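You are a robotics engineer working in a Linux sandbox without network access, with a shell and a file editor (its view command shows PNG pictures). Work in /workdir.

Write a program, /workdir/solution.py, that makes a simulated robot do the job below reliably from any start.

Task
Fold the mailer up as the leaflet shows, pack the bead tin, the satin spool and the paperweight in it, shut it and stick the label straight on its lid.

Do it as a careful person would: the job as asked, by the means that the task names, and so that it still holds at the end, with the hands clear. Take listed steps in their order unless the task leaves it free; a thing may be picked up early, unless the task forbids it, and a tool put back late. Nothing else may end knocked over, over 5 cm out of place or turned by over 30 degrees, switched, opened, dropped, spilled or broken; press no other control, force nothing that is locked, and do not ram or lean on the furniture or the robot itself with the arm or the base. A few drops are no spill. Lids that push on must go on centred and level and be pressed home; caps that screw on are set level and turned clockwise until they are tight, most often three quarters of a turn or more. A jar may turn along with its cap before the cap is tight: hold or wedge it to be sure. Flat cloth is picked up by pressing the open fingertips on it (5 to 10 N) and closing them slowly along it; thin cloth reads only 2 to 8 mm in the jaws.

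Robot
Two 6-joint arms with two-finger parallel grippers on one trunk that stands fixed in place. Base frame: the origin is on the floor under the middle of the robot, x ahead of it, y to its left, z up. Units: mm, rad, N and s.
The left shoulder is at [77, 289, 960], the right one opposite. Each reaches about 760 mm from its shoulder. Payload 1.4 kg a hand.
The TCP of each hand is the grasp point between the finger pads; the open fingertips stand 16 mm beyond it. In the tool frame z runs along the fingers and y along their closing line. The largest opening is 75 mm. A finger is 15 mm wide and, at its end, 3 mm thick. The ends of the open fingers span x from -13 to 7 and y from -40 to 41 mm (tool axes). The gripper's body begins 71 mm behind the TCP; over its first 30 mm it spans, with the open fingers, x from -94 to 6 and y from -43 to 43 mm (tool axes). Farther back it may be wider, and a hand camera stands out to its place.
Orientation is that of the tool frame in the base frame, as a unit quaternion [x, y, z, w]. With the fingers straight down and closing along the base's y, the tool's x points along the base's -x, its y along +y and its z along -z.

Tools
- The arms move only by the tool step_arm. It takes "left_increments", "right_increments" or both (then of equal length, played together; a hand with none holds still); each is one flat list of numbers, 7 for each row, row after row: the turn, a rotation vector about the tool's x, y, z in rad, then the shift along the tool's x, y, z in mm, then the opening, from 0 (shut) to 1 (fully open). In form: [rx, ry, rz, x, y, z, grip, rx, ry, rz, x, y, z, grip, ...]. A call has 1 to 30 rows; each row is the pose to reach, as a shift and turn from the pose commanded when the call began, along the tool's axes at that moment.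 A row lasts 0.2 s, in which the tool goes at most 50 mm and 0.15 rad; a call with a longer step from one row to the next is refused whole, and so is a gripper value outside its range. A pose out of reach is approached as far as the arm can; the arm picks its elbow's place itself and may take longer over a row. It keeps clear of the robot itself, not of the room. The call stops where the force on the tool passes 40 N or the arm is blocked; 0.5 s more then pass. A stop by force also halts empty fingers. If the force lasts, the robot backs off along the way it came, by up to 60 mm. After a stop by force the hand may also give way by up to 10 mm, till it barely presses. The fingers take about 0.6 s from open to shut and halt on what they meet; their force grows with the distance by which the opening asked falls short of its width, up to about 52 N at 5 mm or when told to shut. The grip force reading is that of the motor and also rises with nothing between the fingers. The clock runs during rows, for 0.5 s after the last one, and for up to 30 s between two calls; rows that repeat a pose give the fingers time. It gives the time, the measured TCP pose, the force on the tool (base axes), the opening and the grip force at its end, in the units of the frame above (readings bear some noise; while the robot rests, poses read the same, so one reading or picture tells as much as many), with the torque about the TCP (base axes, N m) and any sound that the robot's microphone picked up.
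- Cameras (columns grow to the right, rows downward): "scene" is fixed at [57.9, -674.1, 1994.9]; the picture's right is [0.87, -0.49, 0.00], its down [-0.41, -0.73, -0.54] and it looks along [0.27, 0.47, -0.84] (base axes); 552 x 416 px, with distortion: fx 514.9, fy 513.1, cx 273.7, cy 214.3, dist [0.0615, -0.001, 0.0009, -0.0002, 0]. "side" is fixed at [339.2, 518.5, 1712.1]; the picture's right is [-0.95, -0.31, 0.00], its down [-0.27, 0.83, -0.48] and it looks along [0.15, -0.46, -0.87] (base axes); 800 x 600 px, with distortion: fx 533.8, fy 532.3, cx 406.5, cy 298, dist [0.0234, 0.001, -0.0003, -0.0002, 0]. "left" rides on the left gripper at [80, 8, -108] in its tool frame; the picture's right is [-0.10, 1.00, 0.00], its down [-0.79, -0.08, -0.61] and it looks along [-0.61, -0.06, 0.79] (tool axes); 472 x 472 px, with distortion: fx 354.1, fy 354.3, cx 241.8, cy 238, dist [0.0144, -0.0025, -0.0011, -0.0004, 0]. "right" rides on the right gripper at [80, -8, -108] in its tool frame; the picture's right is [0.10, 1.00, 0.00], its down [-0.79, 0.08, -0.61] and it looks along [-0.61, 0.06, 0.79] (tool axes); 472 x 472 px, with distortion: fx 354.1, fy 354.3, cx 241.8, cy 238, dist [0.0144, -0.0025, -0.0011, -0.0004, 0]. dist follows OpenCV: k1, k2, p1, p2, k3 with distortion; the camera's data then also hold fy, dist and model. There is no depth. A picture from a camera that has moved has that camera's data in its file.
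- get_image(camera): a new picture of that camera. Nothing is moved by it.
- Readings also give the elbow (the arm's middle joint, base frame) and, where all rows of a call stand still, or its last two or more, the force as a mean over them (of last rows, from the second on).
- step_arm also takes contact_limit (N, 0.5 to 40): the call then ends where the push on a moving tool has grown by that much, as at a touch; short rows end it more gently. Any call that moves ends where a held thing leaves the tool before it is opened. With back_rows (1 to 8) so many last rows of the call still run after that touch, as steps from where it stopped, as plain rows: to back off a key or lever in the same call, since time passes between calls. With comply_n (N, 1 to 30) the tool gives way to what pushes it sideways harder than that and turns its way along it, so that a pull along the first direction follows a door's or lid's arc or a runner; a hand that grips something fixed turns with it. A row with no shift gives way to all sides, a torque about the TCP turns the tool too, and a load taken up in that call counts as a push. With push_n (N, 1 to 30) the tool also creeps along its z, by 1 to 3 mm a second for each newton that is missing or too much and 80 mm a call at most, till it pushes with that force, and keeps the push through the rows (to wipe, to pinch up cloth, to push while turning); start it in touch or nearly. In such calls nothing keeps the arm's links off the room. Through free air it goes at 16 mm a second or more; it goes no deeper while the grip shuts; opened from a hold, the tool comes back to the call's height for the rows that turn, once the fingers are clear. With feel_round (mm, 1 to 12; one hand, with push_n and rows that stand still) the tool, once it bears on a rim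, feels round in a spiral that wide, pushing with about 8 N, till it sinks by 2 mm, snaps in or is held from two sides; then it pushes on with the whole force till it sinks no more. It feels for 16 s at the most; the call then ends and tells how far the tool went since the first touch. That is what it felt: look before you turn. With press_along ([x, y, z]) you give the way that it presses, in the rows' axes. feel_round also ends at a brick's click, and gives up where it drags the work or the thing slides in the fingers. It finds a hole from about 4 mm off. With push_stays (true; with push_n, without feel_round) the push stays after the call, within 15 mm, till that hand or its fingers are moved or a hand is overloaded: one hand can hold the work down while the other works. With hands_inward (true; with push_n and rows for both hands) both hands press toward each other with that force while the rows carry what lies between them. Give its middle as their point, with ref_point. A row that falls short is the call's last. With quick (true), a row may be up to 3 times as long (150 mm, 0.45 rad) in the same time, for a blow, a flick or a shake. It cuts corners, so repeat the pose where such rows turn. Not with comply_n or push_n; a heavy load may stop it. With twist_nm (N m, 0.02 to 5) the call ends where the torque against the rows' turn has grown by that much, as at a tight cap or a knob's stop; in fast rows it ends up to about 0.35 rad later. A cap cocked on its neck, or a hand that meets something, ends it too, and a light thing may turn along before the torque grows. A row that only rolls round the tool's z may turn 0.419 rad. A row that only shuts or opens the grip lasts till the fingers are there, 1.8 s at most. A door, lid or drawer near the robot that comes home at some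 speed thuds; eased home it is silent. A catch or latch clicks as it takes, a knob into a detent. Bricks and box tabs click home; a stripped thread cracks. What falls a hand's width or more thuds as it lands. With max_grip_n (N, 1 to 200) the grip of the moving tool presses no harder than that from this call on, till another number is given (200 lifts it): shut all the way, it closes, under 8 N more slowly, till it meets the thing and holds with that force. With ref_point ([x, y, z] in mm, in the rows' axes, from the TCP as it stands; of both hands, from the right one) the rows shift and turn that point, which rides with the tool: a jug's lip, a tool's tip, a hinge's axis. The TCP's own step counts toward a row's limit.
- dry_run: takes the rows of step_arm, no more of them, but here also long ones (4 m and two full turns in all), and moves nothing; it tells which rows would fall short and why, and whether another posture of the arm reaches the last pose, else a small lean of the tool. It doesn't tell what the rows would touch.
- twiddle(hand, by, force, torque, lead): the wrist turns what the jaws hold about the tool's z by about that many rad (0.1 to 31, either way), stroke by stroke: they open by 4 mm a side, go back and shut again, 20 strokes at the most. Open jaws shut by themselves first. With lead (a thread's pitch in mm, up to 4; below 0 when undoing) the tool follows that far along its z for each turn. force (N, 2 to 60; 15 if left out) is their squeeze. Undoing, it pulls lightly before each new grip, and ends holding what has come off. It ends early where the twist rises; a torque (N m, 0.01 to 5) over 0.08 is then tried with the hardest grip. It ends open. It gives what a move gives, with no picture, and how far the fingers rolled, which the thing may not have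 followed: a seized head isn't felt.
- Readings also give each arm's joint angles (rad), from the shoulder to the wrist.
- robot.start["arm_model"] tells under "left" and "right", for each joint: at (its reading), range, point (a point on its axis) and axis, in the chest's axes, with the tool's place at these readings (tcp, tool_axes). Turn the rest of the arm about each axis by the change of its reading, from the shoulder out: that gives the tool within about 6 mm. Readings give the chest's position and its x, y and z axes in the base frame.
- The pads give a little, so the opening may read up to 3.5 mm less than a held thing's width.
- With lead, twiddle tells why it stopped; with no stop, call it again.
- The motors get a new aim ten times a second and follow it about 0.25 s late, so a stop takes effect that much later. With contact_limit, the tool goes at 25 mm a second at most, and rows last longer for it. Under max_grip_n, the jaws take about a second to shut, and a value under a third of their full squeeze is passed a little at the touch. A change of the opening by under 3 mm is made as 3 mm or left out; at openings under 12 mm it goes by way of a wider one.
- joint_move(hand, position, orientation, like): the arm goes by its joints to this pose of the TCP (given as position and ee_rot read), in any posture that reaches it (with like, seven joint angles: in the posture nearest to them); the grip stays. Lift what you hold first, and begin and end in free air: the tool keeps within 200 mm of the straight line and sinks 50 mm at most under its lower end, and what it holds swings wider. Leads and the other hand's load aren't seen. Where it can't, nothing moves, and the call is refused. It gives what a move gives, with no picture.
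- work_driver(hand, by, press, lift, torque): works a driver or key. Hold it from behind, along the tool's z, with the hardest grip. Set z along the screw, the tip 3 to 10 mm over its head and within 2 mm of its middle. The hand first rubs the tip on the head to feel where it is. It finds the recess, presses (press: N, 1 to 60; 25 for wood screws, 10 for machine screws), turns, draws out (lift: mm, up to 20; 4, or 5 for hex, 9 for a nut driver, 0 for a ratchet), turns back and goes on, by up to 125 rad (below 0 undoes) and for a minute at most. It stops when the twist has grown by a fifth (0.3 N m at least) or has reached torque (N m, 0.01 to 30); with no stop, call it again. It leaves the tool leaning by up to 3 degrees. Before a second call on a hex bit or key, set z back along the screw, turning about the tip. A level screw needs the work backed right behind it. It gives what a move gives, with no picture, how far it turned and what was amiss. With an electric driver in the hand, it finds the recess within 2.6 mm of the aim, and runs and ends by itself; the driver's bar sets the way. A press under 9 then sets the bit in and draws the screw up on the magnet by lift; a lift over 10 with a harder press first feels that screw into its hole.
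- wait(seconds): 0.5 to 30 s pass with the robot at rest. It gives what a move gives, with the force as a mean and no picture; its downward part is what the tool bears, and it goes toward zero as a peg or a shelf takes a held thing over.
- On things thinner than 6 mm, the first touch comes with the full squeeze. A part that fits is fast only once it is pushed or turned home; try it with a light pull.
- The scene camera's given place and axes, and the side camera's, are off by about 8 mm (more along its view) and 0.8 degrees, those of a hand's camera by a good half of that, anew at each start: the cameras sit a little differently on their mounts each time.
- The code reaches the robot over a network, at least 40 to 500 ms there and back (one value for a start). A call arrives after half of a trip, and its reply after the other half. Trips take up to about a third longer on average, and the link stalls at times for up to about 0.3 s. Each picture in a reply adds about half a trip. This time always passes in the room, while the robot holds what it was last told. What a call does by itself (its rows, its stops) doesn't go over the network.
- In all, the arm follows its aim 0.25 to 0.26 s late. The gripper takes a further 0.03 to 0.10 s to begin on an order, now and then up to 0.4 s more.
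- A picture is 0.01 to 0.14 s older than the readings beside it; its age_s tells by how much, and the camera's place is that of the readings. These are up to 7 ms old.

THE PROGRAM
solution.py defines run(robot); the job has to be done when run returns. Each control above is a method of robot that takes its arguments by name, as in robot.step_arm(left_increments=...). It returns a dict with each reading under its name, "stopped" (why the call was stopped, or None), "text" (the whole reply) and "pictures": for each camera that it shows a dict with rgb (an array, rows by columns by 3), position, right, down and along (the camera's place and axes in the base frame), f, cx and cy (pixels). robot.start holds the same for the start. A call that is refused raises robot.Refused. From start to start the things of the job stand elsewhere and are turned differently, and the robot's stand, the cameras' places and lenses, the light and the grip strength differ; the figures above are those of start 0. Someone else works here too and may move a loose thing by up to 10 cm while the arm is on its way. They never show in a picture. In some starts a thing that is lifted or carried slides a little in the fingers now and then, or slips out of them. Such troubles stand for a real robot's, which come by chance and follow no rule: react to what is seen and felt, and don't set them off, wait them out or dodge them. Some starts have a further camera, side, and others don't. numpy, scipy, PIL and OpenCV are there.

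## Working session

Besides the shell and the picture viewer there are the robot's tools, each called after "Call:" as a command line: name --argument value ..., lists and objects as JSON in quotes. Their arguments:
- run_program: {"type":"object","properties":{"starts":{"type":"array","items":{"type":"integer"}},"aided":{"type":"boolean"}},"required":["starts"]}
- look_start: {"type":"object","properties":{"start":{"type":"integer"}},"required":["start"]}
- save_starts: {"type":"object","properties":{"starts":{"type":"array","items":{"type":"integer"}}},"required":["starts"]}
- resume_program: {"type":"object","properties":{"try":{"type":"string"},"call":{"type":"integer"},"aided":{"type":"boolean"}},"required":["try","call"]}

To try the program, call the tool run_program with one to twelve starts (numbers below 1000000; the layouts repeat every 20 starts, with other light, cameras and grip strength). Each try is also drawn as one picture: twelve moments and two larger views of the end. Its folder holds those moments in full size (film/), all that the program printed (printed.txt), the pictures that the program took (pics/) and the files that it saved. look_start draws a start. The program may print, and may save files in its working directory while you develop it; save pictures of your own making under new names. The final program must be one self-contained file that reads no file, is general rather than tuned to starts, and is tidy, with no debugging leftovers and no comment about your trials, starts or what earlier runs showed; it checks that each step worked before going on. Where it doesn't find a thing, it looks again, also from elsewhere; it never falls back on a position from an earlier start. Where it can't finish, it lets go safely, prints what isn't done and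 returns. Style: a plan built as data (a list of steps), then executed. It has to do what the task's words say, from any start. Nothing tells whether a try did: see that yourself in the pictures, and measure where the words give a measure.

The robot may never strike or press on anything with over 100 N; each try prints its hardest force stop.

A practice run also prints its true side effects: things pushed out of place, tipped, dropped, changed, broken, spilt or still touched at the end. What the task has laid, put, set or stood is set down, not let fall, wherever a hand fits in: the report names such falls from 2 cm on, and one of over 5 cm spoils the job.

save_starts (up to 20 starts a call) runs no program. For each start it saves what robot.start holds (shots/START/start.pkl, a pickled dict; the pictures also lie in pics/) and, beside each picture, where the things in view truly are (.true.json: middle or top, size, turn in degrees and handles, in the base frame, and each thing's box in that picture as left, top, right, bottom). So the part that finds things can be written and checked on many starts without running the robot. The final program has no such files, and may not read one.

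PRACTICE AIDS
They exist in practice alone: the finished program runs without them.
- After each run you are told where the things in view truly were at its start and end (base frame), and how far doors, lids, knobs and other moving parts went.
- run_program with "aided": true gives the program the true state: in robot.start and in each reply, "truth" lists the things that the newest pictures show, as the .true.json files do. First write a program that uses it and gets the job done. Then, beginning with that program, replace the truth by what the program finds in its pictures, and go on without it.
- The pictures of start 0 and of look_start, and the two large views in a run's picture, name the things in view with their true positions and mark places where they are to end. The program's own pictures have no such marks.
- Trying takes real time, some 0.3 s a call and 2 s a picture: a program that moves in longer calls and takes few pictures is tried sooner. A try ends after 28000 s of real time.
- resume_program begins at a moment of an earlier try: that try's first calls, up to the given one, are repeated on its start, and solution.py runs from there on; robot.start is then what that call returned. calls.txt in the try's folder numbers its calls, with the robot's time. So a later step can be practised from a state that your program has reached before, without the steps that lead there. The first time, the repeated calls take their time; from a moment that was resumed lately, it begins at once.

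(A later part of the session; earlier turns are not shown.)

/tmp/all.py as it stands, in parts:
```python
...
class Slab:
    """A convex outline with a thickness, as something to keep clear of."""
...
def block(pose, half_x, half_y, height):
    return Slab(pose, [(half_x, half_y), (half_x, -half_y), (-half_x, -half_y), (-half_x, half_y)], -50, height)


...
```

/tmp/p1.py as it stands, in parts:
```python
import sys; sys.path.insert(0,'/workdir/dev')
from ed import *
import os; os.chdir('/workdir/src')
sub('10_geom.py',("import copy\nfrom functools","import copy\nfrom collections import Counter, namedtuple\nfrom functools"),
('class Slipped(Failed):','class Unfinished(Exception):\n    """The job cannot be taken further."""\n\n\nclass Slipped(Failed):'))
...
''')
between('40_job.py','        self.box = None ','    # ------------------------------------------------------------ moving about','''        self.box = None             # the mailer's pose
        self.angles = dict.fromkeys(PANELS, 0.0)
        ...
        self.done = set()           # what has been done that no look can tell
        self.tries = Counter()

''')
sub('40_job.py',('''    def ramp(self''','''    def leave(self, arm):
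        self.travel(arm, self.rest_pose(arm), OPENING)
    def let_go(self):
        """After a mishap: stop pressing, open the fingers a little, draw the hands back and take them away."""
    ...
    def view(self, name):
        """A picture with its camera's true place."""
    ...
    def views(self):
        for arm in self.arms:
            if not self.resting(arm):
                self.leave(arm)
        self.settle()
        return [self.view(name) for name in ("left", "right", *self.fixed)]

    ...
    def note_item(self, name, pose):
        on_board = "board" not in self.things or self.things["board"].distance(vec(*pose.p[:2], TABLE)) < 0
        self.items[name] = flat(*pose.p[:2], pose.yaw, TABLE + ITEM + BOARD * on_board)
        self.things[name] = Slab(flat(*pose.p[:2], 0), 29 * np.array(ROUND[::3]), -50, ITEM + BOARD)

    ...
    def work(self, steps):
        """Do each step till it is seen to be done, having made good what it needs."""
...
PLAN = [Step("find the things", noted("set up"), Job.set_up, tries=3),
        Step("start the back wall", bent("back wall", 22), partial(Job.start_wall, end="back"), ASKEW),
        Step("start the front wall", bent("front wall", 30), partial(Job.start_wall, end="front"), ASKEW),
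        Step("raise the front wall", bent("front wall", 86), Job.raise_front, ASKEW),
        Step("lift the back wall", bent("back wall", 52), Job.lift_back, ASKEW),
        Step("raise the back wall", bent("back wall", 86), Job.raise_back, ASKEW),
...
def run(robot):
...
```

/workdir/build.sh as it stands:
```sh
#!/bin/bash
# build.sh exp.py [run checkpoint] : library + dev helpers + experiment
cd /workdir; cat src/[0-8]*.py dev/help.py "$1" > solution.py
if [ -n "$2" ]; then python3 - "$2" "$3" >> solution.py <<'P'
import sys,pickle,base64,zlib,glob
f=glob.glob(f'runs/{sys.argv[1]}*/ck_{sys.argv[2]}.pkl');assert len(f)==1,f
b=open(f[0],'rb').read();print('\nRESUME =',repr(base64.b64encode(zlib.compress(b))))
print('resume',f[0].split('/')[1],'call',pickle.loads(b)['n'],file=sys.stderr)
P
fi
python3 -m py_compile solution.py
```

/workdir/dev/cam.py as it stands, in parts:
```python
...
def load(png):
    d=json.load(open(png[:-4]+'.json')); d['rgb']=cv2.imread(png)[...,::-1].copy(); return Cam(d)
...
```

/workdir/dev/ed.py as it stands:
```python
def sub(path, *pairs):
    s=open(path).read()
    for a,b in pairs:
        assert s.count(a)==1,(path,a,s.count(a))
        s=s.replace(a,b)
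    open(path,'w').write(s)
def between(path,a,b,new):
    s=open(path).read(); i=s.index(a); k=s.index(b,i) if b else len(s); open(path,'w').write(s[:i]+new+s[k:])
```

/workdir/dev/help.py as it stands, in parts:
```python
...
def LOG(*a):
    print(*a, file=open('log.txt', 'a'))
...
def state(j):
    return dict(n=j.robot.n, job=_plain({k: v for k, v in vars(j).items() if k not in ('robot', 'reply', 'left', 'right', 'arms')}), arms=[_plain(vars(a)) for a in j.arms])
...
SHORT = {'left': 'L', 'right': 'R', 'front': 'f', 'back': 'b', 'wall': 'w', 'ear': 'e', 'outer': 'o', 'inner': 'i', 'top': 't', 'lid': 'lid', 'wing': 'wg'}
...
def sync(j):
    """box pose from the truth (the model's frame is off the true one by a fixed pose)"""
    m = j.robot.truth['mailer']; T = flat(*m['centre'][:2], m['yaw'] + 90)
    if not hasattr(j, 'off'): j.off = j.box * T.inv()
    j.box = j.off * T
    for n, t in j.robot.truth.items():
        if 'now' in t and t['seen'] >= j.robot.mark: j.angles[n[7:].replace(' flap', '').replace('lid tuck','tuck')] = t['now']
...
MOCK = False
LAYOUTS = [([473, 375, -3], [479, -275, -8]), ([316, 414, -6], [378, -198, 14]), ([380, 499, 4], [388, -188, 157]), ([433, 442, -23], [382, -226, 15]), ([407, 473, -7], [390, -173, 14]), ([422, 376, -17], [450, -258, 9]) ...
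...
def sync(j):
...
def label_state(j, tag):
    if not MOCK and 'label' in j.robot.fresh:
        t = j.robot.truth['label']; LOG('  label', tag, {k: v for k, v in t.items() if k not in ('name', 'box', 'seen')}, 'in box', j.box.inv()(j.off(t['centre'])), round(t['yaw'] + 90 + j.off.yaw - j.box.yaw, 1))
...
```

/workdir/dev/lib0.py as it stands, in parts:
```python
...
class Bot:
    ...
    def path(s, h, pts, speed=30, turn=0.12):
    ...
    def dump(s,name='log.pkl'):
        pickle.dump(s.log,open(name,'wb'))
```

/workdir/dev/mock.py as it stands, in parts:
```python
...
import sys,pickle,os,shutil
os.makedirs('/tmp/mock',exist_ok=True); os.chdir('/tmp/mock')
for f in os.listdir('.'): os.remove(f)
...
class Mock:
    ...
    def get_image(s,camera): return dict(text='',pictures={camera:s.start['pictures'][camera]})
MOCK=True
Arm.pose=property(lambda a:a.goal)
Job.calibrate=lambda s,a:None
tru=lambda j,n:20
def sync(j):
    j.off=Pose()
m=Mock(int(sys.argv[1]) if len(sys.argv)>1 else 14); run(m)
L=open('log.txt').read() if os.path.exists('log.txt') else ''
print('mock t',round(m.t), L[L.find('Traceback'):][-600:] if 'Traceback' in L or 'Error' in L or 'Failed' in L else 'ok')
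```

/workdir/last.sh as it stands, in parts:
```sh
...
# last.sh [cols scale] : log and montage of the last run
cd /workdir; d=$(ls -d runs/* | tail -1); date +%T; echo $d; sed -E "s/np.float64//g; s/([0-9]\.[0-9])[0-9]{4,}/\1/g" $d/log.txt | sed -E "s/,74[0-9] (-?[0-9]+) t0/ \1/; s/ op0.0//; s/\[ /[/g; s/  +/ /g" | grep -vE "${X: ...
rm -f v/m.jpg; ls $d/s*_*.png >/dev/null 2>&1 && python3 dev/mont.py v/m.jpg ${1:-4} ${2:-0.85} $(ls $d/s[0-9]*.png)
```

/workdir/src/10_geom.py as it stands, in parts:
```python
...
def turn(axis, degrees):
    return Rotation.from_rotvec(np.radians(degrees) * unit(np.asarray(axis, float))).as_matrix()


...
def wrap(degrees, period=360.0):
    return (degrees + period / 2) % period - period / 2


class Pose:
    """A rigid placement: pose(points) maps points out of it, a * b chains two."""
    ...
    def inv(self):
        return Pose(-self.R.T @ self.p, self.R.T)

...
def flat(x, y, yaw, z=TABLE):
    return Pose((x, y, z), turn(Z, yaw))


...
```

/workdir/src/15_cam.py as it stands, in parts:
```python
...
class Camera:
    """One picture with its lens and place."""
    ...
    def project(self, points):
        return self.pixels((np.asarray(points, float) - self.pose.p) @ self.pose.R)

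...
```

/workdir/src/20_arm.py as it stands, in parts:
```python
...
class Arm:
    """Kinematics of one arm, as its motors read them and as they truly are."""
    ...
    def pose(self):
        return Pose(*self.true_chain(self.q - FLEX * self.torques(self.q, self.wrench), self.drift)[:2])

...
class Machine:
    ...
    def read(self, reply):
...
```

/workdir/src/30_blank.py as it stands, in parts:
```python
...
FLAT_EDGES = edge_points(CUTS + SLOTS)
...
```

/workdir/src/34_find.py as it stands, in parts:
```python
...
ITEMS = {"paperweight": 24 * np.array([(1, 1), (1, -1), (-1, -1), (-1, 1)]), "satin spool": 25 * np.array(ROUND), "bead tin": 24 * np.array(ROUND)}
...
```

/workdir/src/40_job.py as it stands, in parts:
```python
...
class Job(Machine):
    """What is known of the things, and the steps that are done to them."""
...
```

```bash
cd /workdir && python3 - <<'EOF'
s=open('/tmp/p1.py').read()
head=s[:s.index("sub('10_geom.py'")]
rest=s[s.index("between('40_job.py'"):]
rest=rest.replace("'    # ------------------------------------------------------------ moving about',","None,").replace("        self.tries = Counter()\n\n","        self.tries = Counter()\n").replace("sub('40_job.py',('''    def ramp","sub('50_moves.py',('''    def ramp")
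exec(head+rest)
EOF
cat >> dev/help.py <<'EOF'

# ---- final-architecture helpers
JOB = None
PARTS = 99
def solid_error(name, pose):
    T = JOB.robot.truth if JOB else {}
    if name not in T or not hasattr(JOB, 'off'): return ''
    t = T[name]; P = JOB.off.inv() * pose
    return 'err', P.p[:2] - t['centre'][:2], round(wrap(P.yaw - t['yaw'], 90), 1)
def true_state(j):
    k = copy.copy(j); k.angles = dict(j.angles); sync(k); j.off = k.off
    return k.box, k.angles
TRUST = True
SEE = getattr(Job, 'estimate', None)
def dev_estimate(j, cameras):
    aided = 'mailer' in j.robot.truth
    j.looks = getattr(j, 'looks', 0) + 1
    D = dict(prior=state(j), cams=[(n, j.robot.n - len(cameras) + 1 + i, c.pose.p, c.pose.R) for i, (n, c) in enumerate(zip(('left', 'right', *j.fixed), cameras))])
    if aided:
        j.robot.mark = j.robot.n - len(cameras) + 1
        box, angles = true_state(j); D.update(box=(box.p, box.R), angles=angles, truth=j.robot.truth, mark=j.robot.mark)
    if not MOCK: pickle.dump(D, open(f'look_{j.looks:02d}.pkl', 'wb'))
    if SEE and not MOCK and not (aided and TRUST == 2):
        SEE(j, cameras)
        if aided:
            d = box.inv() * j.box; LOG('  seen', d.p[:2], round(d.yaw, 1), ' '.join(''.join(SHORT.get(w, w) for w in n.split()) + f"{j.angles[n] - a:+.0f}" for n, a in angles.items() if abs(j.angles[n] - a) > 2.5))
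        else: LOG('  state', ' '.join(''.join(SHORT.get(w, w) for w in n.split()) + f"={a:.0f}" for n, a in j.angles.items() if abs(a) > 3))
    if aided and TRUST: j.box, j.angles = box, angles
    if MOCK: mock_effects(j)
    LOG(f'  look {j.looks} call {j.robot.n} box', j.box.p[:2], round(j.box.yaw))
    st = j.stirred; j.stirred = set(); pickle.dump(state(j), open(f'ck_{j.looks}.pkl', 'wb')); j.stirred = st
Job.estimate = dev_estimate
def mock_effects(j):
    A = j.angles
    for n in j.stirred - {'floor'}:
        if n in ('front wall', 'back wall') and A[n] > 84: A[n] = 90
        if 'ear' in n and A[n] < 60: A[n] = 0
        if 'ear' in n and A[n] > 60: A[n] = 86
    if 'lid' in j.stirred and A['lid'] < 80: A['lid'] = 0
_find_blank = Job.find_blank
def dev_find_blank(j):
    out = _find_blank(j)
    if 'mailer' in j.robot.truth:
        m = j.robot.truth['mailer']; j.off = j.box * flat(*m['centre'][:2], m['yaw'] + 90).inv(); LOG(' off', j.off(m['centre']) - m['centre'], round(j.off.yaw, 1))
    return out
Job.find_blank = dev_find_blank
def zoom(j, tag, at, r=110, *names):
    if MOCK or not ZOOM: return
    for n in names or [list(j.fixed)[-1]]:
        c = j.view(n); u, v = c.project(at); k = 236 / (c.focal[0] * r / np.linalg.norm(c.pose.p - at))
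        cv2.imwrite(f's{j.robot.n:03d}_{tag}_{n}.png', cv2.warpAffine(c.rgb, np.array([[k, 0, 236 - k * u], [0, k, 236 - k * v]]), (472, 472), flags=cv2.INTER_CUBIC)[..., ::-1])
    label_state(j, tag)
ZOOM = True
def whole(j, until=None):
    global JOB
    JOB = j
    j.stage = getattr(j, 'stage', 0); j.tries = Counter(j.tries)
    if j.resumed: j.cameras = j.views()
    for j.stage in range(j.stage, len(PLAN)):
        if PLAN[j.stage].name == until: break
        try: j.work([PLAN[j.stage]])
        except (Unfinished, Failed) as e:
            LOG('STOP', e); print('STOP', e); j.let_go(); return
    LOG('END', dict(j.tries)); print('END', sum(j.tries.values()), 'tries', j.reply['t'])
EOF
cat > dev/e1.py <<'EOF'

def experiment(j):
    whole(j)
EOF
python3 - <<'EOF'
import sys; sys.path.insert(0,'/workdir/dev')
from ed import *
between('/workdir/dev/mock.py',"MOCK=True",None,'''MOCK=True
Arm.pose=property(lambda a:a.goal)
import json,glob
N=int(sys.argv[1]) if len(sys.argv)>1 else 14
T={}
for f in glob.glob(f'/workdir/shots/{N%20}/pics/*.true.json'):
    for t in json.load(open(f))['things']: T[t['name']]=t
def mock_set_up(j):
    def f():
        m=T['mailer']; j.box=flat(*m['centre'][:2],m['yaw']+90); fe,b=LAYOUTS[N%20]
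        j.edge=flat(j.box.p[0]-165,0,0); foot=flat(j.box(FLAT_EDGES[0])[:,0].max()+25,j.box.p[1],0)
        j.things={'leaflet':Slab(foot * Pose(R=turn(Y, -66)), [(-20, 260), (340, 260), (340, -260), (-20, -260)], -100, 4),'board':block(flat(*b),133,63,10),'feeder':block(flat(*fe),62,62,76)}
        for n in ITEMS: j.note_item(n,flat(*T[n]['centre'][:2],T[n]['yaw']))
        j.items['label']=flat(*fe,815)*Pose((-39,0,0)); j.done.add('set up')
    return 0,f
PLAN[0]=PLAN[0]._replace(way=mock_set_up)
Job.view=lambda j,n:Camera(j.robot.start['pictures'][n])
Job.find_items=Job.find_feeder=lambda j,c:None
Job.see_item=lambda j,n,near:near
_reply=Mock.reply
def reply(s):
    r=_reply(s)
    if s.arms[1].grip==0: r['right_opening']=48
    return r
Mock.reply=reply
import time; t0=time.time()
m=Mock(N); run(m)
L=open('log.txt').read() if os.path.exists('log.txt') else ''
print('mock',N,'t',round(m.t),'cpu',round(time.time()-t0), L[L.find('Traceback'):][-900:] if 'Traceback' in L or 'Error' in L or 'Failed' in L else 'ok')
''')
sub('/workdir/dev/mock.py',("os.makedirs('/tmp/mock',exist_ok=True); os.chdir('/tmp/mock')","MD=os.environ.get('MD','/tmp/mock'); os.makedirs(MD,exist_ok=True); os.chdir(MD)"))
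EOF
export OMP_NUM_THREADS=1; S=14 G='^##|option|shift|!!|travel|STOP' ./chk.sh dev/e1.py
```

```text
END 25 tries 1237.499999999999
mock 14 t 1237 cpu 181 ok
## find the things 0 call 0
## start the back wall 0 call 3
  option [350. 110.] -25 6.6
 shift [350. 110.] -25
## start the front wall 0 call 39
  option [370.  90.] -25 5.7
 shift [370.  90.] -25
## raise the front wall 0 call 76
  option [370.  90.] -25 2.4
## lift the back wall 0 call 92
  option [370.  90.] -25 1.7
## raise the back wall 0 call 107
  option [370.  90.] -25 2.1
   travel right -8 right lid wing
## fold in the right back ear 0 call 122
  option [363. 100.] 0 10.9
 shift [363. 100.] 0
## fold in the left back ear 0 call 147
  option [363. 100.] 0 14.8
## fold in the right front ear 0 call 164
  option [363. 100.] 0 6.4
## fold in the left front ear 0 call 182
  option [363. 100.] 0 4.4
## crease the right side 0 call 200
  option [363. 100.] 0 18.5
## roll the right side 0 call 214
  option [383.  80.] 0 16.3
  option [400.  90.] 10 16.3
  option [365.  70.] -10 13.5
 shift [365.  70.] -10
## lock the right tabs 0 call 257
  option [383.  40.] 0 3.8
 shift [383.  40.] 0
## crease the left side 0 call 273
  option [383.  40.] 0 14.7
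## roll the left side 0 call 287
  option [383.  40.] 0 23.7
  option [400.  40.] 10 27.5
  option [365.  40.] -10 17.6
 shift [365.  40.] -10
## lock the left tabs 0 call 328
  option [383.  40.] 0 3.9
 shift [383.  40.] 0
## pack the paperweight 0 call 343
  option [360.  70.] -28 13.6
 shift [360.  70.] -28
## pack the satin spool 0 call 365
  option [360.  70.] -28 17.3
## pack the bead tin 0 call 377
  option [360.  70.] -28 11.1
## fold the tuck flap 0 call 390
  option [360.  40.] 0 16.8
 shift [360.  40.] 0
## fold the left wing 0 call 418
  option [360.  40.] 0 1.5
## fold the right wing 0 call 438
  option [360.  40.] 0 2.3
## shut the lid 0 call 458
  option [385. 100.] -25 5.8
 shift [385. 100.] -25
## lay the label on the lid 0 call 486
  option [385. 100.] -25 7.9
## press the label on 0 call 502
```

```bash
cd /workdir && grep -A12 -E "^## (roll|raise the back)" /tmp/mock/log.txt | sed -E 's/np.float64//g; s/\(([-0-9]+\.[0-9])[0-9]+\)/\1/g' | cut -c1-220 | grep -v "^[0-9]" | head -50; cat dev/feas.py | sed -n 1,40p
```

```text
## raise the back wall 0 call 107
   pin left [ 15.  185.    2.2] 60.0 [-0.5 -0.9  0. ] [ 0.  0. -1.] twist 0.58 (17, 'feeder')
  push back wall 170 [(48.3), (54.3), inf, (3.7), (1.7), (4.5)] 2.057100856581107 ('lid', (0, 0), 13.3) ('right', (14.3, 'right lid wing'), 'slant', [1, 1, 1, 12, 1, 1])
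  option [370.  90.] -25 2.1
   travel right -8 right lid wing
  look 8 call 122 box [370.  90.] -25
## fold in the right back ear 0 call 122
   pin left [-15.  160.    3.8] 60.0 [-0.7 -0.7 -0.3] [ 0.2  0.2 -1. ] twist 0.75 (19, 'left lid wing')
  push right back ear 150 [(56.6), (10.1)] 10.881759555870055 ('right back ear', (0, 0), 12.1) ('right', (5.6, 'front wall'), 'slant', [2, 2, 2, 2, 1, 1, 2])
--
## roll the right side 0 call 214
   pin left [-54.   44.5  43.6] 22 [ 0.   0.9 -0.5] [-0.  -0.5 -0.9] twist 0.0 (5, 'tuck')
  stroke ['right inner wall', 'right wall top', 'right outer wall', 'right front ear', 'right back ear'] (-0.3, 0) (-0.3, 'board') [(0, 'board', 0), (0, 'board', 1), (0, 'board', 2), (0, 'board', 3), (0, 'board', 4), (0,
  option [383.  80.] 0 16.3
   pin left [-54.   44.5  43.6] 22 [ 0.   0.9 -0.5] [-0.  -0.5 -0.9] twist 0.0 (10, 'other arm')
  stroke ['right inner wall', 'right wall top', 'right outer wall', 'right front ear', 'right back ear'] (-0.3, 1) (-0.3, 'board') [(0, 'board', 1), (0, 'board', 2), (0, 'board', 3), (0, 'board', 4), (0, 'board', 5), (0,
  option [400.  90.] 10 16.3
   pin left [-54.   12.5  43.6] 22 [-0.  -0.9  0.5] [-0.  -0.5 -0.9] twist 0.0 (4, 'other arm')
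  stroke ['right inner wall', 'right wall top', 'right outer wall', 'right front ear', 'right back ear'] (2.4, 0) (3.2, 'board') [(3, 'board', 0), (3, 'stand', 3), (2, 'board', 6), (2, 'board', 7), (-1, 'stand', 1), (-2,
  option [365.  70.] -10 13.5
 shift [365.  70.] -10
  best_key -0.0 left [-54.   -0.   42.1] [ 0.  1.  0.  1. -0.  0. -0.  0. -1.]
--
## roll the left side 0 call 287
   pin right [-54.  -44.5  43.6] 22 [-0.  -0.9 -0.5] [ 0.   0.5 -0.9] twist 0.0 (11, 'other arm')
  stroke ['left inner wall', 'left wall top', 'left outer wall', 'left front ear', 'left back ear'] (-7.7, 0) (-7.7, 'feeder') [(-8, 'feeder', 0), (-8, 'feeder', 1), (-8, 'feeder', 2), (-8, 'feeder', 3), (-8, 'feeder', 4
  option [383.  40.] 0 23.7
   pin right [-54.  -44.5  43.6] 22 [-0.  -0.9 -0.5] [ 0.   0.5 -0.9] twist 0.0 (7, 'other arm')
  stroke ['left inner wall', 'left wall top', 'left outer wall', 'left front ear', 'left back ear'] (-11.5, 3) (-11.5, 'feeder') [(-12, 'feeder', 3), (-12, 'feeder', 4), (-12, 'feeder', 5), (-13, 'feeder', 0), (-13, 'fee
  option [400.  40.] 10 27.5
   pin right [-54.  -44.5  43.6] 22 [-0.  -0.9 -0.5] [ 0.   0.5 -0.9] twist 0.0 (10, 'other arm')
  stroke ['left inner wall', 'left wall top', 'left outer wall', 'left front ear', 'left back ear'] (-1.6, 4) (-1.6, 'feeder') [(-2, 'feeder', 4), (-2, 'feeder', 5), (-2, 'feeder', 1), (-2, 'feeder', 2), (-3, 'tuck', 3),
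  option [365.  40.] -10 17.6
 shift [365.  40.] -10
  best_key -0.0 left [-54.   -0.   42.1] [ 0.  1.  0.  1. -0.  0. -0.  0. -1.]
# feasibility maps: python3 dev/feas.py step...
exec(open('/workdir/dev/off.py').read())
import time
j=load_ck('025_start14','cal'); j.things={}
got=[]
def LOG(*a):
    if a[0]=='  push': got.append(-a[4])
    if a[0]=='  stroke' and len(a)>2: got.append(a[2][0]-16)
    elif a[0]=='  stroke': got.append(min(16,max(r[0] for r in a[1]))-16); raise Failed()
    if a[0]=='  best_key': got.append(a[1]-18); raise Failed()
Job.perform=lambda *a,**k:None
def A(**k): return {n.replace('_',' '):v for n,v in k.items()}
walls=A(front_wall=90,back_wall=89,lid=-3)
ears={f'{s} {e} ear':87 for s in ('left','right') for e in ('front','back')}
def side(s,o,t,i): return {s+' outer wall':o,s+' wall top':t,s+' inner wall':i}
both={**walls,**ears,**side('left',90,90,90),**side('right',90,90,90)}
STEPS=dict(
 sb=({},lambda:j.start_wall('back')),
 sf=(A(back_wall=30),lambda:j.start_wall('front')),
 rf=(A(back_wall=30,front_wall=40),lambda:j.raise_front(170)),
 lb=(A(back_wall=30,front_wall=90),lambda:j.lift_back(122)),
 rb=(A(back_wall=62,front_wall=90),lambda:j.raise_back(170)),
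 lbe=(walls,lambda:j.fold_ear('left back ear',150)),
 rbe=({**walls,'left back ear':87},lambda:j.fold_ear('right back ear',150)),
 lfe=({**walls,'left back ear':87,'right back ear':87},lambda:j.fold_ear('left front ear',150)),
 rfe=({**walls,**ears,'right front ear':0},lambda:j.fold_ear('right front ear',150)),
 sr=({**walls,**ears},lambda:j.start_side('right')),
 rr=({**walls,**ears,**side('right',2,12,18)},lambda:j.roll_side('right')),
 str=({**walls,**ears,**side('right',90,90,90)},lambda:j.seat('right')),
 sl=({**walls,**ears,**side('right',90,90,90)},lambda:j.start_side('left')),
 rl=({**walls,**ears,**side('right',90,90,90),**side('left',2,12,18)},lambda:j.roll_side('left')),
 tk=(both,lambda:j.fold_tuck(130)),
 wl=({**both,'tuck':69},lambda:j.fold_wing('left',171)),
 wr=({**both,'tuck':69,'left lid wing':92},lambda:j.fold_wing('right',171)),
 sh=({**both,'tuck':69,'left lid wing':92,'right lid wing':92},lambda:j.shut()),
)
XS=eval(os.environ.get('XS','(340,370,400)'));YS=eval(os.environ.get('YS','(-40,90,210)'));WS=eval(os.environ.get('WS','(-25,0,25)'))
for name in sys.argv[1:]:
    ang,f=STEPS[name]; t=time.time(); out=[]
    for y in YS:
```

```bash
cd /workdir && python3 - <<'EOF'
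import sys; sys.path.insert(0,'/workdir/dev')
from ed import *
sub('src/80_plan.py',("SQUARE = [(383, 40, 0), (400, 40, 10), (365, 40, -10)]","""SQUARE = {"right": [(383, 200, 0), (365, 200, -10), (400, 200, 10), (383, 40, 0)], "left": [(385, -20, 0), (365, -20, -10), (400, -20, 10), (385, 60, 0)]}"""),
("def ear_steps(*sides):","def ear_steps(places, *sides):"),("partial(Job.fold_ear, ear=ear), SQUARE, 20)","partial(Job.fold_ear, ear=ear), places, 20)"),
("def side_steps(side):\n","def side_steps(side):\n    places = SQUARE[side]\n"),("side=side), SQUARE, 20)\n    walls","side=side), places, 22)\n    walls"),
("Job.raise_front, SQUARE","Job.raise_front, places"),("Job.raise_back, SQUARE","Job.raise_back, places"),("side=side), SQUARE, 14,","side=side), places, 16,"),
("*ear_steps(side)","*ear_steps(places, side)"),("side=side), SQUARE, 20, [roll]","side=side), places, 20, [roll]"),('ear_steps("right", "left")','ear_steps(SQUARE["right"], "right", "left")'))
EOF
cat > dev/e2.py <<'EOF'

def experiment(j):
    whole(j, "start the back wall")
EOF
./build.sh dev/e2.py
```

```text
(no output)
```

Call:
run_program --starts '[0,1,2,9,15,17]' --aided true

```text
start 0: the program ran to its end; ended at 137 s after 85 calls; force stops 0; side effects: none; picture: runs/082_start0/film.png
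truly, at the start (base frame, mm): mailer middle [403.0, 73.0, 741.0], turned -71.0 degrees; bead tin middle [478.0, -280.0, 758.0], turned -98.0 degrees; mailer inside top [407.0, 75.0, 743.0], turned -71.0 degrees; satin spool middle [392.0, -260.0, 758.0], turned -98.0 degrees; paperweight middle [565.0, -287.0, 758.0], turned -92.0 degrees; label middle [434.0, 377.0, 815.0], turned -93.0 degrees; mailer left front ear middle [289.0, 150.0, 741.0], turned to -0.0 degrees (shut 90.0, open 0.0); mailer front wall middle [322.0, 46.0, 741.0], turned to 0.0 degrees (shut 90.0, open 0.0); mailer left outer wall middle [365.0, 187.0, 741.0], turned to -0.0 degrees (shut 90.0, open 0.0); mailer left wall top middle [354.0, 220.0, 741.0], turned to 0.0 degrees (shut 90.0, open 0.0); mailer left inner wall middle [343.0, 253.0, 741.0], turned to 0.0 degrees (shut 90.0, open 0.0); mailer left back ear middle [448.0, 203.0, 741.0], turned to 0.0 degrees (shut 90.0, open 0.0); mailer back wall middle [484.0, 101.0, 741.0], turned to -0.0 degrees (shut 90.0, open 0.0); mailer right front ear middle [358.0, -56.0, 741.0], turned to -0.0 degrees (shut 90.0, open 0.0); mailer right outer wall middle [441.0, -40.0, 741.0], turned to -0.0 degrees (shut 90.0, open 0.0); mailer right wall top middle [452.0, -73.0, 741.0], turned to 0.0 degrees (shut 90.0, open 0.0)
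truly, at the end (base frame, mm): mailer middle [403.0, 73.0, 741.0], turned -71.0 degrees; bead tin middle [478.0, -280.0, 758.0], turned -98.0 degrees; mailer inside top [407.0, 75.0, 743.0], turned -71.0 degrees; satin spool middle [392.0, -260.0, 758.0], turned -98.0 degrees; paperweight middle [565.0, -287.0, 758.0], turned -92.0 degrees; label middle [434.0, 377.0, 815.0], turned -93.0 degrees; mailer left inner wall middle [343.0, 253.0, 741.0], turned to 0.0 degrees (shut 90.0, open 0.0); mailer left wall top middle [354.0, 220.0, 741.0], turned to 0.0 degrees (shut 90.0, open 0.0); mailer left front ear middle [289.0, 150.0, 741.0], turned to -0.0 degrees (shut 90.0, open 0.0); mailer left outer wall middle [365.0, 187.0, 741.0], turned to -0.0 degrees (shut 90.0, open 0.0); mailer right front ear middle [358.0, -56.0, 741.0], turned to -0.0 degrees (shut 90.0, open 0.0); mailer front wall middle [322.0, 46.0, 741.0], turned to 0.0 degrees (shut 90.0, open 0.0); mailer left back ear middle [448.0, 203.0, 741.0], turned to 0.0 degrees (shut 90.0, open 0.0); label feeder middle [472.0, 375.0, 777.0], turned -93.0 degrees; mailer right wall top middle [452.0, -73.0, 741.0], turned to 0.0 degrees (shut 90.0, open 0.0); mailer right outer wall middle [441.0, -40.0, 741.0], turned to -0.0 degrees (shut 90.0, open 0.0)
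truly, parts that move: mailer left front ear turns from 90 (shut) to 0 (open) degrees: -0 at the start, -0 to -0 on the way, -0 at the end; mailer front wall turns from 90 (shut) to 0 (open) degrees: 0 at the start, 0 to 0 on the way, 0 at the end; mailer left outer wall turns from 90 (shut) to 0 (open) degrees: -0 at the start, -0 to -0 on the way, -0 at the end; mailer left wall top turns from 90 (shut) to 0 (open) degrees: 0 at the start, 0 to 0 on the way, 0 at the end; mailer left inner wall turns from 90 (shut) to 0 (open) degrees: 0 at the start, 0 to 0 on the way, 0 at the end; mailer left back ear turns from 90 (shut) to 0 (open) degrees: 0 at the start, 0 to 0 on the way, 0 at the end; mailer back wall turns from 90 (shut) to 0 (open) degrees: -0 at the start, -0 to -0 on the way, -0 at the end; mailer right front ear turns from 90 (shut) to 0 (open) degrees: -0 at the start, -0 to -0 on the way, -0 at the end
END 1 tries 136.1

start 1: the program ran to its end; ended at 171 s after 88 calls; force stops 0; side effects: none; picture: runs/082_start1/film.png
truly, at the start (base frame, mm): mailer middle [327.0, 89.0, 741.0], turned -99.0 degrees; bead tin middle [379.0, -203.0, 758.0], turned -76.0 degrees; mailer inside top [331.0, 89.0, 743.0], turned -99.0 degrees; satin spool middle [291.0, -215.0, 758.0], turned -76.0 degrees; paperweight middle [463.0, -178.0, 758.0], turned -70.0 degrees; label middle [277.0, 418.0, 815.0], turned -96.0 degrees; mailer right inner wall middle [298.0, -98.0, 741.0], turned to 0.0 degrees (shut 90.0, open 0.0); mailer right wall top middle [304.0, -64.0, 741.0], turned to 0.0 degrees (shut 90.0, open 0.0); mailer front wall middle [242.0, 102.0, 741.0], turned to 0.0 degrees (shut 90.0, open 0.0); mailer left outer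 wall middle [345.0, 208.0, 741.0], turned to -0.0 degrees (shut 90.0, open 0.0); mailer left front ear middle [260.0, 210.0, 741.0], turned to -0.0 degrees (shut 90.0, open 0.0); mailer right outer wall middle [309.0, -29.0, 741.0], turned to -0.0 degrees (shut 90.0, open 0.0); order picking board middle [378.0, -198.0, 744.0], turned -76.0 degrees; mailer back wall middle [411.0, 77.0, 741.0], turned to -0.0 degrees (shut 90.0, open 0.0); mailer left wall top middle [350.0, 243.0, 741.0], turned to 0.0 degrees (shut 90.0, open 0.0); mailer right back ear middle [394.0, -31.0, 741.0], turned to 0.0 degrees (shut 90.0, open 0.0)
truly, at the end (base frame, mm): mailer middle [327.0, 89.0, 741.0], turned -99.0 degrees; bead tin middle [379.0, -203.0, 758.0], turned -76.0 degrees; mailer inside top [331.0, 89.0, 743.0], turned -99.0 degrees; satin spool middle [291.0, -215.0, 758.0], turned -76.0 degrees; paperweight middle [463.0, -178.0, 758.0], turned -70.0 degrees; label middle [277.0, 418.0, 815.0], turned -96.0 degrees; label feeder middle [314.0, 414.0, 777.0], turned -96.0 degrees; mailer left front ear middle [260.0, 210.0, 741.0], turned to -0.0 degrees (shut 90.0, open 0.0); mailer left inner wall middle [355.0, 276.0, 741.0], turned to 0.0 degrees (shut 90.0, open 0.0); mailer left wall top middle [350.0, 243.0, 741.0], turned to 0.0 degrees (shut 90.0, open 0.0); mailer right inner wall middle [298.0, -98.0, 741.0], turned to 0.0 degrees (shut 90.0, open 0.0); mailer left outer wall middle [345.0, 208.0, 741.0], turned to -0.0 degrees (shut 90.0, open 0.0); mailer right wall top middle [304.0, -64.0, 741.0], turned to 0.0 degrees (shut 90.0, open 0.0); mailer right outer wall middle [309.0, -29.0, 741.0], turned to -0.0 degrees (shut 90.0, open 0.0); mailer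 right front ear middle [227.0, -6.0, 741.0], turned to -0.0 degrees (shut 90.0, open 0.0); order picking board middle [378.0, -198.0, 744.0], turned -76.0 degrees
truly, parts that move: mailer right inner wall turns from 90 (shut) to 0 (open) degrees: 0 at the start, 0 to 0 on the way, 0 at the end; mailer right wall top turns from 90 (shut) to 0 (open) degrees: 0 at the start, 0 to 0 on the way, 0 at the end; mailer front wall turns from 90 (shut) to 0 (open) degrees: 0 at the start, 0 to 0 on the way, 0 at the end; mailer left outer wall turns from 90 (shut) to 0 (open) degrees: -0 at the start, -0 to -0 on the way, -0 at the end; mailer left front ear turns from 90 (shut) to 0 (open) degrees: -0 at the start, -0 to -0 on the way, -0 at the end; mailer right outer wall turns from 90 (shut) to 0 (open) degrees: -0 at the start, -0 to -0 on the way, -0 at the end; mailer back wall turns from 90 (shut) to 0 (open) degrees: -0 at the start, -0 to -0 on the way, -0 at the end; mailer left wall top turns from 90 (shut) to 0 (open) degrees: 0 at the start, 0 to 0 on the way, 0 at the end
END 1 tries 168.8

start 2: the program ran to its end; ended at 143 s after 84 calls; force stops 0; side effects: none; picture: runs/082_start2/film.png
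truly, at the start (base frame, mm): mailer middle [299.0, 158.0, 741.0], turned -79.0 degrees; bead tin middle [390.0, -183.0, 758.0], turned 67.0 degrees; mailer inside top [303.0, 159.0, 743.0], turned -79.0 degrees; satin spool middle [468.0, -225.0, 758.0], turned 67.0 degrees; paperweight middle [307.0, -154.0, 758.0], turned 73.0 degrees; label middle [341.0, 496.0, 815.0], turned -86.0 degrees; mailer back wall middle [383.0, 174.0, 741.0], turned to -0.0 degrees (shut 90.0, open 0.0); mailer left back ear middle [361.0, 280.0, 741.0], turned to 0.0 degrees (shut 90.0, open 0.0); mailer left outer wall middle [277.0, 276.0, 741.0], turned to -0.0 degrees (shut 90.0, open 0.0); mailer lid middle [465.0, 189.0, 741.0], turned to -0.0 degrees (shut 90.0, open 0.0); mailer left wall top middle [270.0, 310.0, 741.0], turned to 0.0 degrees (shut 90.0, open 0.0); mailer left lid wing middle [447.0, 288.0, 741.0], turned to 0.0 degrees (shut 90.0, open 0.0); mailer front wall middle [215.0, 142.0, 741.0], turned to 0.0 degrees (shut 90.0, open 0.0); mailer right back ear middle [401.0, 67.0, 741.0], turned to 0.0 degrees (shut 90.0, open 0.0); mailer left front ear middle [196.0, 249.0, 741.0], turned to -0.0 degrees (shut 90.0, open 0.0); mailer left inner wall middle [264.0, 344.0, 741.0], turned to 0.0 degrees (shut 90.0, open 0.0)
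truly, at the end (base frame, mm): mailer middle [299.0, 158.0, 741.0], turned -79.0 degrees; bead tin middle [390.0, -183.0, 758.0], turned 67.0 degrees; mailer inside top [303.0, 159.0, 743.0], turned -79.0 degrees; satin spool middle [468.0, -225.0, 758.0], turned 67.0 degrees; paperweight middle [307.0, -154.0, 758.0], turned 73.0 degrees; label middle [341.0, 496.0, 815.0], turned -86.0 degrees; mailer left inner wall middle [264.0, 344.0, 741.0], turned to 0.0 degrees (shut 90.0, open 0.0); mailer left wall top middle [270.0, 310.0, 741.0], turned to 0.0 degrees (shut 90.0, open 0.0); mailer left outer wall middle [277.0, 276.0, 741.0], turned to -0.0 degrees (shut 90.0, open 0.0); mailer left front ear middle [196.0, 249.0, 741.0], turned to -0.0 degrees (shut 90.0, open 0.0); mailer left back ear middle [361.0, 280.0, 741.0], turned to 0.0 degrees (shut 90.0, open 0.0); label feeder middle [379.0, 498.0, 777.0], turned -86.0 degrees; mailer right inner wall middle [334.0, -28.0, 741.0], turned to 0.0 degrees (shut 90.0, open 0.0); mailer right wall top middle [327.0, 6.0, 741.0], turned to 0.0 degrees (shut 90.0, open 0.0); mailer left lid wing middle [447.0, 288.0, 741.0], turned to 0.0 degrees (shut 90.0, open 0.0); mailer right front ear middle [236.0, 36.0, 741.0], turned to -0.0 degrees (shut 90.0, open 0.0)
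truly, parts that move: mailer back wall turns from 90 (shut) to 0 (open) degrees: -0 at the start, -0 to -0 on the way, -0 at the end; mailer left back ear turns from 90 (shut) to 0 (open) degrees: 0 at the start, 0 to 0 on the way, 0 at the end; mailer left outer wall turns from 90 (shut) to 0 (open) degrees: -0 at the start, -0 to -0 on the way, -0 at the end; mailer lid turns from 90 (shut) to 0 (open) degrees: -0 at the start, -0 to -0 on the way, -0 at the end; mailer left wall top turns from 90 (shut) to 0 (open) degrees: 0 at the start, 0 to 0 on the way, 0 at the end; mailer left lid wing turns from 90 (shut) to 0 (open) degrees: 0 at the start, 0 to 0 on the way, 0 at the end; mailer front wall turns from 90 (shut) to 0 (open) degrees: 0 at the start, 0 to 0 on the way, 0 at the end; mailer right back ear turns from 90 (shut) to 0 (open) degrees: 0 at the start, 0 to 0 on the way, 0 at the end
END 1 tries 141.7

start 9: the program ran to its end; ended at 135 s after 83 calls; force stops 0; side effects: none; picture: runs/082_start9/film.png
truly, at the start (base frame, mm): mailer middle [413.0, 211.0, 741.0], turned -97.0 degrees; bead tin middle [463.0, -108.0, 758.0], turned -90.0 degrees; mailer inside top [417.0, 210.0, 743.0], turned -97.0 degrees; satin spool middle [375.0, -98.0, 758.0], turned -90.0 degrees; paperweight middle [551.0, -104.0, 758.0], turned -84.0 degrees; label middle [430.0, 530.0, 815.0], turned -120.0 degrees; mailer front wall middle [328.0, 222.0, 741.0], turned to 0.0 degrees (shut 90.0, open 0.0); mailer left front ear middle [343.0, 329.0, 741.0], turned to -0.0 degrees (shut 90.0, open 0.0); mailer left outer wall middle [428.0, 330.0, 741.0], turned to -0.0 degrees (shut 90.0, open 0.0); mailer right front ear middle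 [315.0, 114.0, 741.0], turned to -0.0 degrees (shut 90.0, open 0.0); mailer left wall top middle [433.0, 364.0, 741.0], turned to 0.0 degrees (shut 90.0, open 0.0); mailer left inner wall middle [437.0, 398.0, 741.0], turned to 0.0 degrees (shut 90.0, open 0.0); mailer right outer wall middle [397.0, 92.0, 741.0], turned to -0.0 degrees (shut 90.0, open 0.0); mailer back wall middle [498.0, 200.0, 741.0], turned to -0.0 degrees (shut 90.0, open 0.0); mailer left back ear middle [510.0, 308.0, 741.0], turned to 0.0 degrees (shut 90.0, open 0.0); mailer right wall top middle [393.0, 57.0, 741.0], turned to 0.0 degrees (shut 90.0, open 0.0)
truly, at the end (base frame, mm): mailer middle [413.0, 211.0, 741.0], turned -97.0 degrees; bead tin middle [463.0, -108.0, 758.0], turned -90.0 degrees; mailer inside top [417.0, 210.0, 743.0], turned -97.0 degrees; satin spool middle [375.0, -98.0, 758.0], turned -90.0 degrees; paperweight middle [551.0, -104.0, 758.0], turned -84.0 degrees; label middle [430.0, 530.0, 815.0], turned -120.0 degrees; mailer left front ear middle [343.0, 329.0, 741.0], turned to -0.0 degrees (shut 90.0, open 0.0); mailer front wall middle [328.0, 222.0, 741.0], turned to 0.0 degrees (shut 90.0, open 0.0); mailer left outer wall middle [428.0, 330.0, 741.0], turned to -0.0 degrees (shut 90.0, open 0.0); mailer left wall top middle [433.0, 364.0, 741.0], turned to 0.0 degrees (shut 90.0, open 0.0); mailer left inner wall middle [437.0, 398.0, 741.0], turned to 0.0 degrees (shut 90.0, open 0.0); label feeder middle [463.0, 510.0, 777.0], turned -120.0 degrees; mailer right front ear middle [315.0, 114.0, 741.0], turned to -0.0 degrees (shut 90.0, open 0.0); mailer right inner wall middle [389.0, 23.0, 741.0], turned to 0.0 degrees (shut 90.0, open 0.0);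 mailer right wall top middle [393.0, 57.0, 741.0], turned to 0.0 degrees (shut 90.0, open 0.0); mailer left back ear middle [510.0, 308.0, 741.0], turned to 0.0 degrees (shut 90.0, open 0.0)
truly, parts that move: mailer front wall turns from 90 (shut) to 0 (open) degrees: 0 at the start, 0 to 0 on the way, 0 at the end; mailer left front ear turns from 90 (shut) to 0 (open) degrees: -0 at the start, -0 to -0 on the way, -0 at the end; mailer left outer wall turns from 90 (shut) to 0 (open) degrees: -0 at the start, -0 to -0 on the way, -0 at the end; mailer right front ear turns from 90 (shut) to 0 (open) degrees: -0 at the start, -0 to -0 on the way, -0 at the end; mailer left wall top turns from 90 (shut) to 0 (open) degrees: 0 at the start, 0 to 0 on the way, 0 at the end; mailer left inner wall turns from 90 (shut) to 0 (open) degrees: 0 at the start, 0 to 0 on the way, 0 at the end; mailer right outer wall turns from 90 (shut) to 0 (open) degrees: -0 at the start, -0 to -0 on the way, -0 at the end; mailer back wall turns from 90 (shut) to 0 (open) degrees: -0 at the start, -0 to -0 on the way, -0 at the end
END 1 tries 134.0

start 15: the program ran to its end; ended at 140 s after 85 calls; force stops 0; side effects: none; picture: runs/082_start15/film.png
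truly, at the start (base frame, mm): mailer middle [443.0, -50.0, 741.0], turned -108.0 degrees; bead tin middle [427.0, -348.0, 758.0], turned -90.0 degrees; mailer inside top [446.0, -51.0, 743.0], turned -108.0 degrees; satin spool middle [339.0, -340.0, 758.0], turned -90.0 degrees; paperweight middle [515.0, -343.0, 758.0], turned -84.0 degrees; label middle [435.0, 321.0, 815.0], turned -85.0 degrees; mailer front wall middle [362.0, -23.0, 741.0], turned to 0.0 degrees (shut 90.0, open 0.0); mailer left front ear middle [397.0, 80.0, 741.0], turned to -0.0 degrees (shut 90.0, open 0.0); mailer right front ear middle [329.0, -127.0, 741.0], turned to -0.0 degrees (shut 90.0, open 0.0); mailer left outer wall middle [480.0, 64.0, 741.0], turned to -0.0 degrees (shut 90.0, open 0.0); mailer left wall top middle [491.0, 97.0, 741.0], turned to 0.0 degrees (shut 90.0, open 0.0); mailer right outer wall middle [405.0, -164.0, 741.0], turned to -0.0 degrees (shut 90.0, open 0.0); mailer left inner wall middle [502.0, 130.0, 741.0], turned to 0.0 degrees (shut 90.0, open 0.0); mailer right wall top middle [394.0, -197.0, 741.0], turned to 0.0 degrees (shut 90.0, open 0.0); order picking board middle [427.0, -343.0, 744.0], turned -90.0 degrees; mailer back wall middle [524.0, -76.0, 741.0], turned to -0.0 degrees (shut 90.0, open 0.0)
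truly, at the end (base frame, mm): mailer middle [443.0, -50.0, 741.0], turned -108.0 degrees; bead tin middle [427.0, -348.0, 758.0], turned -90.0 degrees; mailer inside top [446.0, -51.0, 743.0], turned -108.0 degrees; satin spool middle [339.0, -340.0, 758.0], turned -90.0 degrees; paperweight middle [515.0, -343.0, 758.0], turned -84.0 degrees; label middle [435.0, 321.0, 815.0], turned -85.0 degrees; mailer right inner wall middle [384.0, -229.0, 741.0], turned to 0.0 degrees (shut 90.0, open 0.0); mailer right front ear middle [329.0, -127.0, 741.0], turned to -0.0 degrees (shut 90.0, open 0.0); mailer right wall top middle [394.0, -197.0, 741.0], turned to 0.0 degrees (shut 90.0, open 0.0); mailer right outer wall middle [405.0, -164.0, 741.0], turned to -0.0 degrees (shut 90.0, open 0.0); mailer left front ear middle [397.0, 80.0, 741.0], turned to -0.0 degrees (shut 90.0, open 0.0); order picking board middle [427.0, -343.0, 744.0], turned -90.0 degrees; mailer front wall middle [362.0, -23.0, 741.0], turned to 0.0 degrees (shut 90.0, open 0.0); label feeder middle [473.0, 325.0, 777.0], turned -85.0 degrees; mailer right back ear middle [489.0, -179.0, 741.0], turned to 0.0 degrees (shut 90.0, open 0.0); mailer left wall top middle [491.0, 97.0, 741.0], turned to 0.0 degrees (shut 90.0, open 0.0)
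truly, parts that move: mailer front wall turns from 90 (shut) to 0 (open) degrees: 0 at the start, 0 to 0 on the way, 0 at the end; mailer left front ear turns from 90 (shut) to 0 (open) degrees: -0 at the start, -0 to -0 on the way, -0 at the end; mailer right front ear turns from 90 (shut) to 0 (open) degrees: -0 at the start, -0 to -0 on the way, -0 at the end; mailer left outer wall turns from 90 (shut) to 0 (open) degrees: -0 at the start, -0 to -0 on the way, -0 at the end; mailer left wall top turns from 90 (shut) to 0 (open) degrees: 0 at the start, 0 to 0 on the way, 0 at the end; mailer right outer wall turns from 90 (shut) to 0 (open) degrees: -0 at the start, -0 to -0 on the way, -0 at the end; mailer left inner wall turns from 90 (shut) to 0 (open) degrees: 0 at the start, 0 to 0 on the way, 0 at the end; mailer right wall top turns from 90 (shut) to 0 (open) degrees: 0 at the start, 0 to 0 on the way, 0 at the end
END 1 tries 139.3

start 17: the program ran to its end; ended at 143 s after 84 calls; force stops 0; side effects: none; picture: runs/082_start17/film.png
truly, at the start (base frame, mm): mailer middle [321.0, 126.0, 741.0], turned -75.0 degrees; bead tin middle [302.0, -227.0, 758.0], turned -106.0 degrees; mailer inside top [325.0, 127.0, 743.0], turned -75.0 degrees; satin spool middle [220.0, -194.0, 758.0], turned -106.0 degrees; paperweight middle [388.0, -246.0, 758.0], turned -100.0 degrees; label middle [349.0, 403.0, 815.0], turned -56.0 degrees; mailer front wall middle [239.0, 104.0, 741.0], turned to 0.0 degrees (shut 90.0, open 0.0); mailer back wall middle [404.0, 147.0, 741.0], turned to -0.0 degrees (shut 90.0, open 0.0); mailer left outer wall middle [291.0, 242.0, 741.0], turned to -0.0 degrees (shut 90.0, open 0.0); mailer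 left front ear middle [212.0, 209.0, 741.0], turned to -0.0 degrees (shut 90.0, open 0.0); mailer left back ear middle [375.0, 252.0, 741.0], turned to 0.0 degrees (shut 90.0, open 0.0); mailer right outer wall middle [352.0, 9.0, 741.0], turned to -0.0 degrees (shut 90.0, open 0.0); mailer left wall top middle [282.0, 275.0, 741.0], turned to 0.0 degrees (shut 90.0, open 0.0); mailer right front ear middle [267.0, -1.0, 741.0], turned to -0.0 degrees (shut 90.0, open 0.0); mailer right back ear middle [430.0, 42.0, 741.0], turned to 0.0 degrees (shut 90.0, open 0.0); mailer right wall top middle [360.0, -24.0, 741.0], turned to 0.0 degrees (shut 90.0, open 0.0)
truly, at the end (base frame, mm): mailer middle [321.0, 126.0, 741.0], turned -75.0 degrees; bead tin middle [302.0, -227.0, 758.0], turned -106.0 degrees; mailer inside top [325.0, 127.0, 743.0], turned -75.0 degrees; satin spool middle [220.0, -194.0, 758.0], turned -106.0 degrees; paperweight middle [388.0, -246.0, 758.0], turned -100.0 degrees; label middle [349.0, 403.0, 815.0], turned -56.0 degrees; mailer left inner wall middle [274.0, 308.0, 741.0], turned to 0.0 degrees (shut 90.0, open 0.0); mailer left wall top middle [282.0, 275.0, 741.0], turned to 0.0 degrees (shut 90.0, open 0.0); label feeder middle [381.0, 424.0, 777.0], turned -56.0 degrees; mailer left outer wall middle [291.0, 242.0, 741.0], turned to -0.0 degrees (shut 90.0, open 0.0); mailer left front ear middle [212.0, 209.0, 741.0], turned to -0.0 degrees (shut 90.0, open 0.0); mailer left back ear middle [375.0, 252.0, 741.0], turned to 0.0 degrees (shut 90.0, open 0.0); mailer right front ear middle [267.0, -1.0, 741.0], turned to -0.0 degrees (shut 90.0, open 0.0); mailer right wall top middle [360.0, -24.0, 741.0], turned to 0.0 degrees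 (shut 90.0, open 0.0); mailer right inner wall middle [369.0, -57.0, 741.0], turned to 0.0 degrees (shut 90.0, open 0.0); mailer right outer wall middle [352.0, 9.0, 741.0], turned to -0.0 degrees (shut 90.0, open 0.0)
truly, parts that move: mailer front wall turns from 90 (shut) to 0 (open) degrees: 0 at the start, 0 to 0 on the way, 0 at the end; mailer back wall turns from 90 (shut) to 0 (open) degrees: -0 at the start, -0 to -0 on the way, -0 at the end; mailer left outer wall turns from 90 (shut) to 0 (open) degrees: -0 at the start, -0 to -0 on the way, -0 at the end; mailer left front ear turns from 90 (shut) to 0 (open) degrees: -0 at the start, -0 to -0 on the way, -0 at the end; mailer left back ear turns from 90 (shut) to 0 (open) degrees: 0 at the start, 0 to 0 on the way, 0 at the end; mailer right outer wall turns from 90 (shut) to 0 (open) degrees: -0 at the start, -0 to -0 on the way, -0 at the end; mailer left wall top turns from 90 (shut) to 0 (open) degrees: 0 at the start, 0 to 0 on the way, 0 at the end; mailer right front ear turns from 90 (shut) to 0 (open) degrees: -0 at the start, -0 to -0 on the way, -0 at the end
END 1 tries 142.2
```

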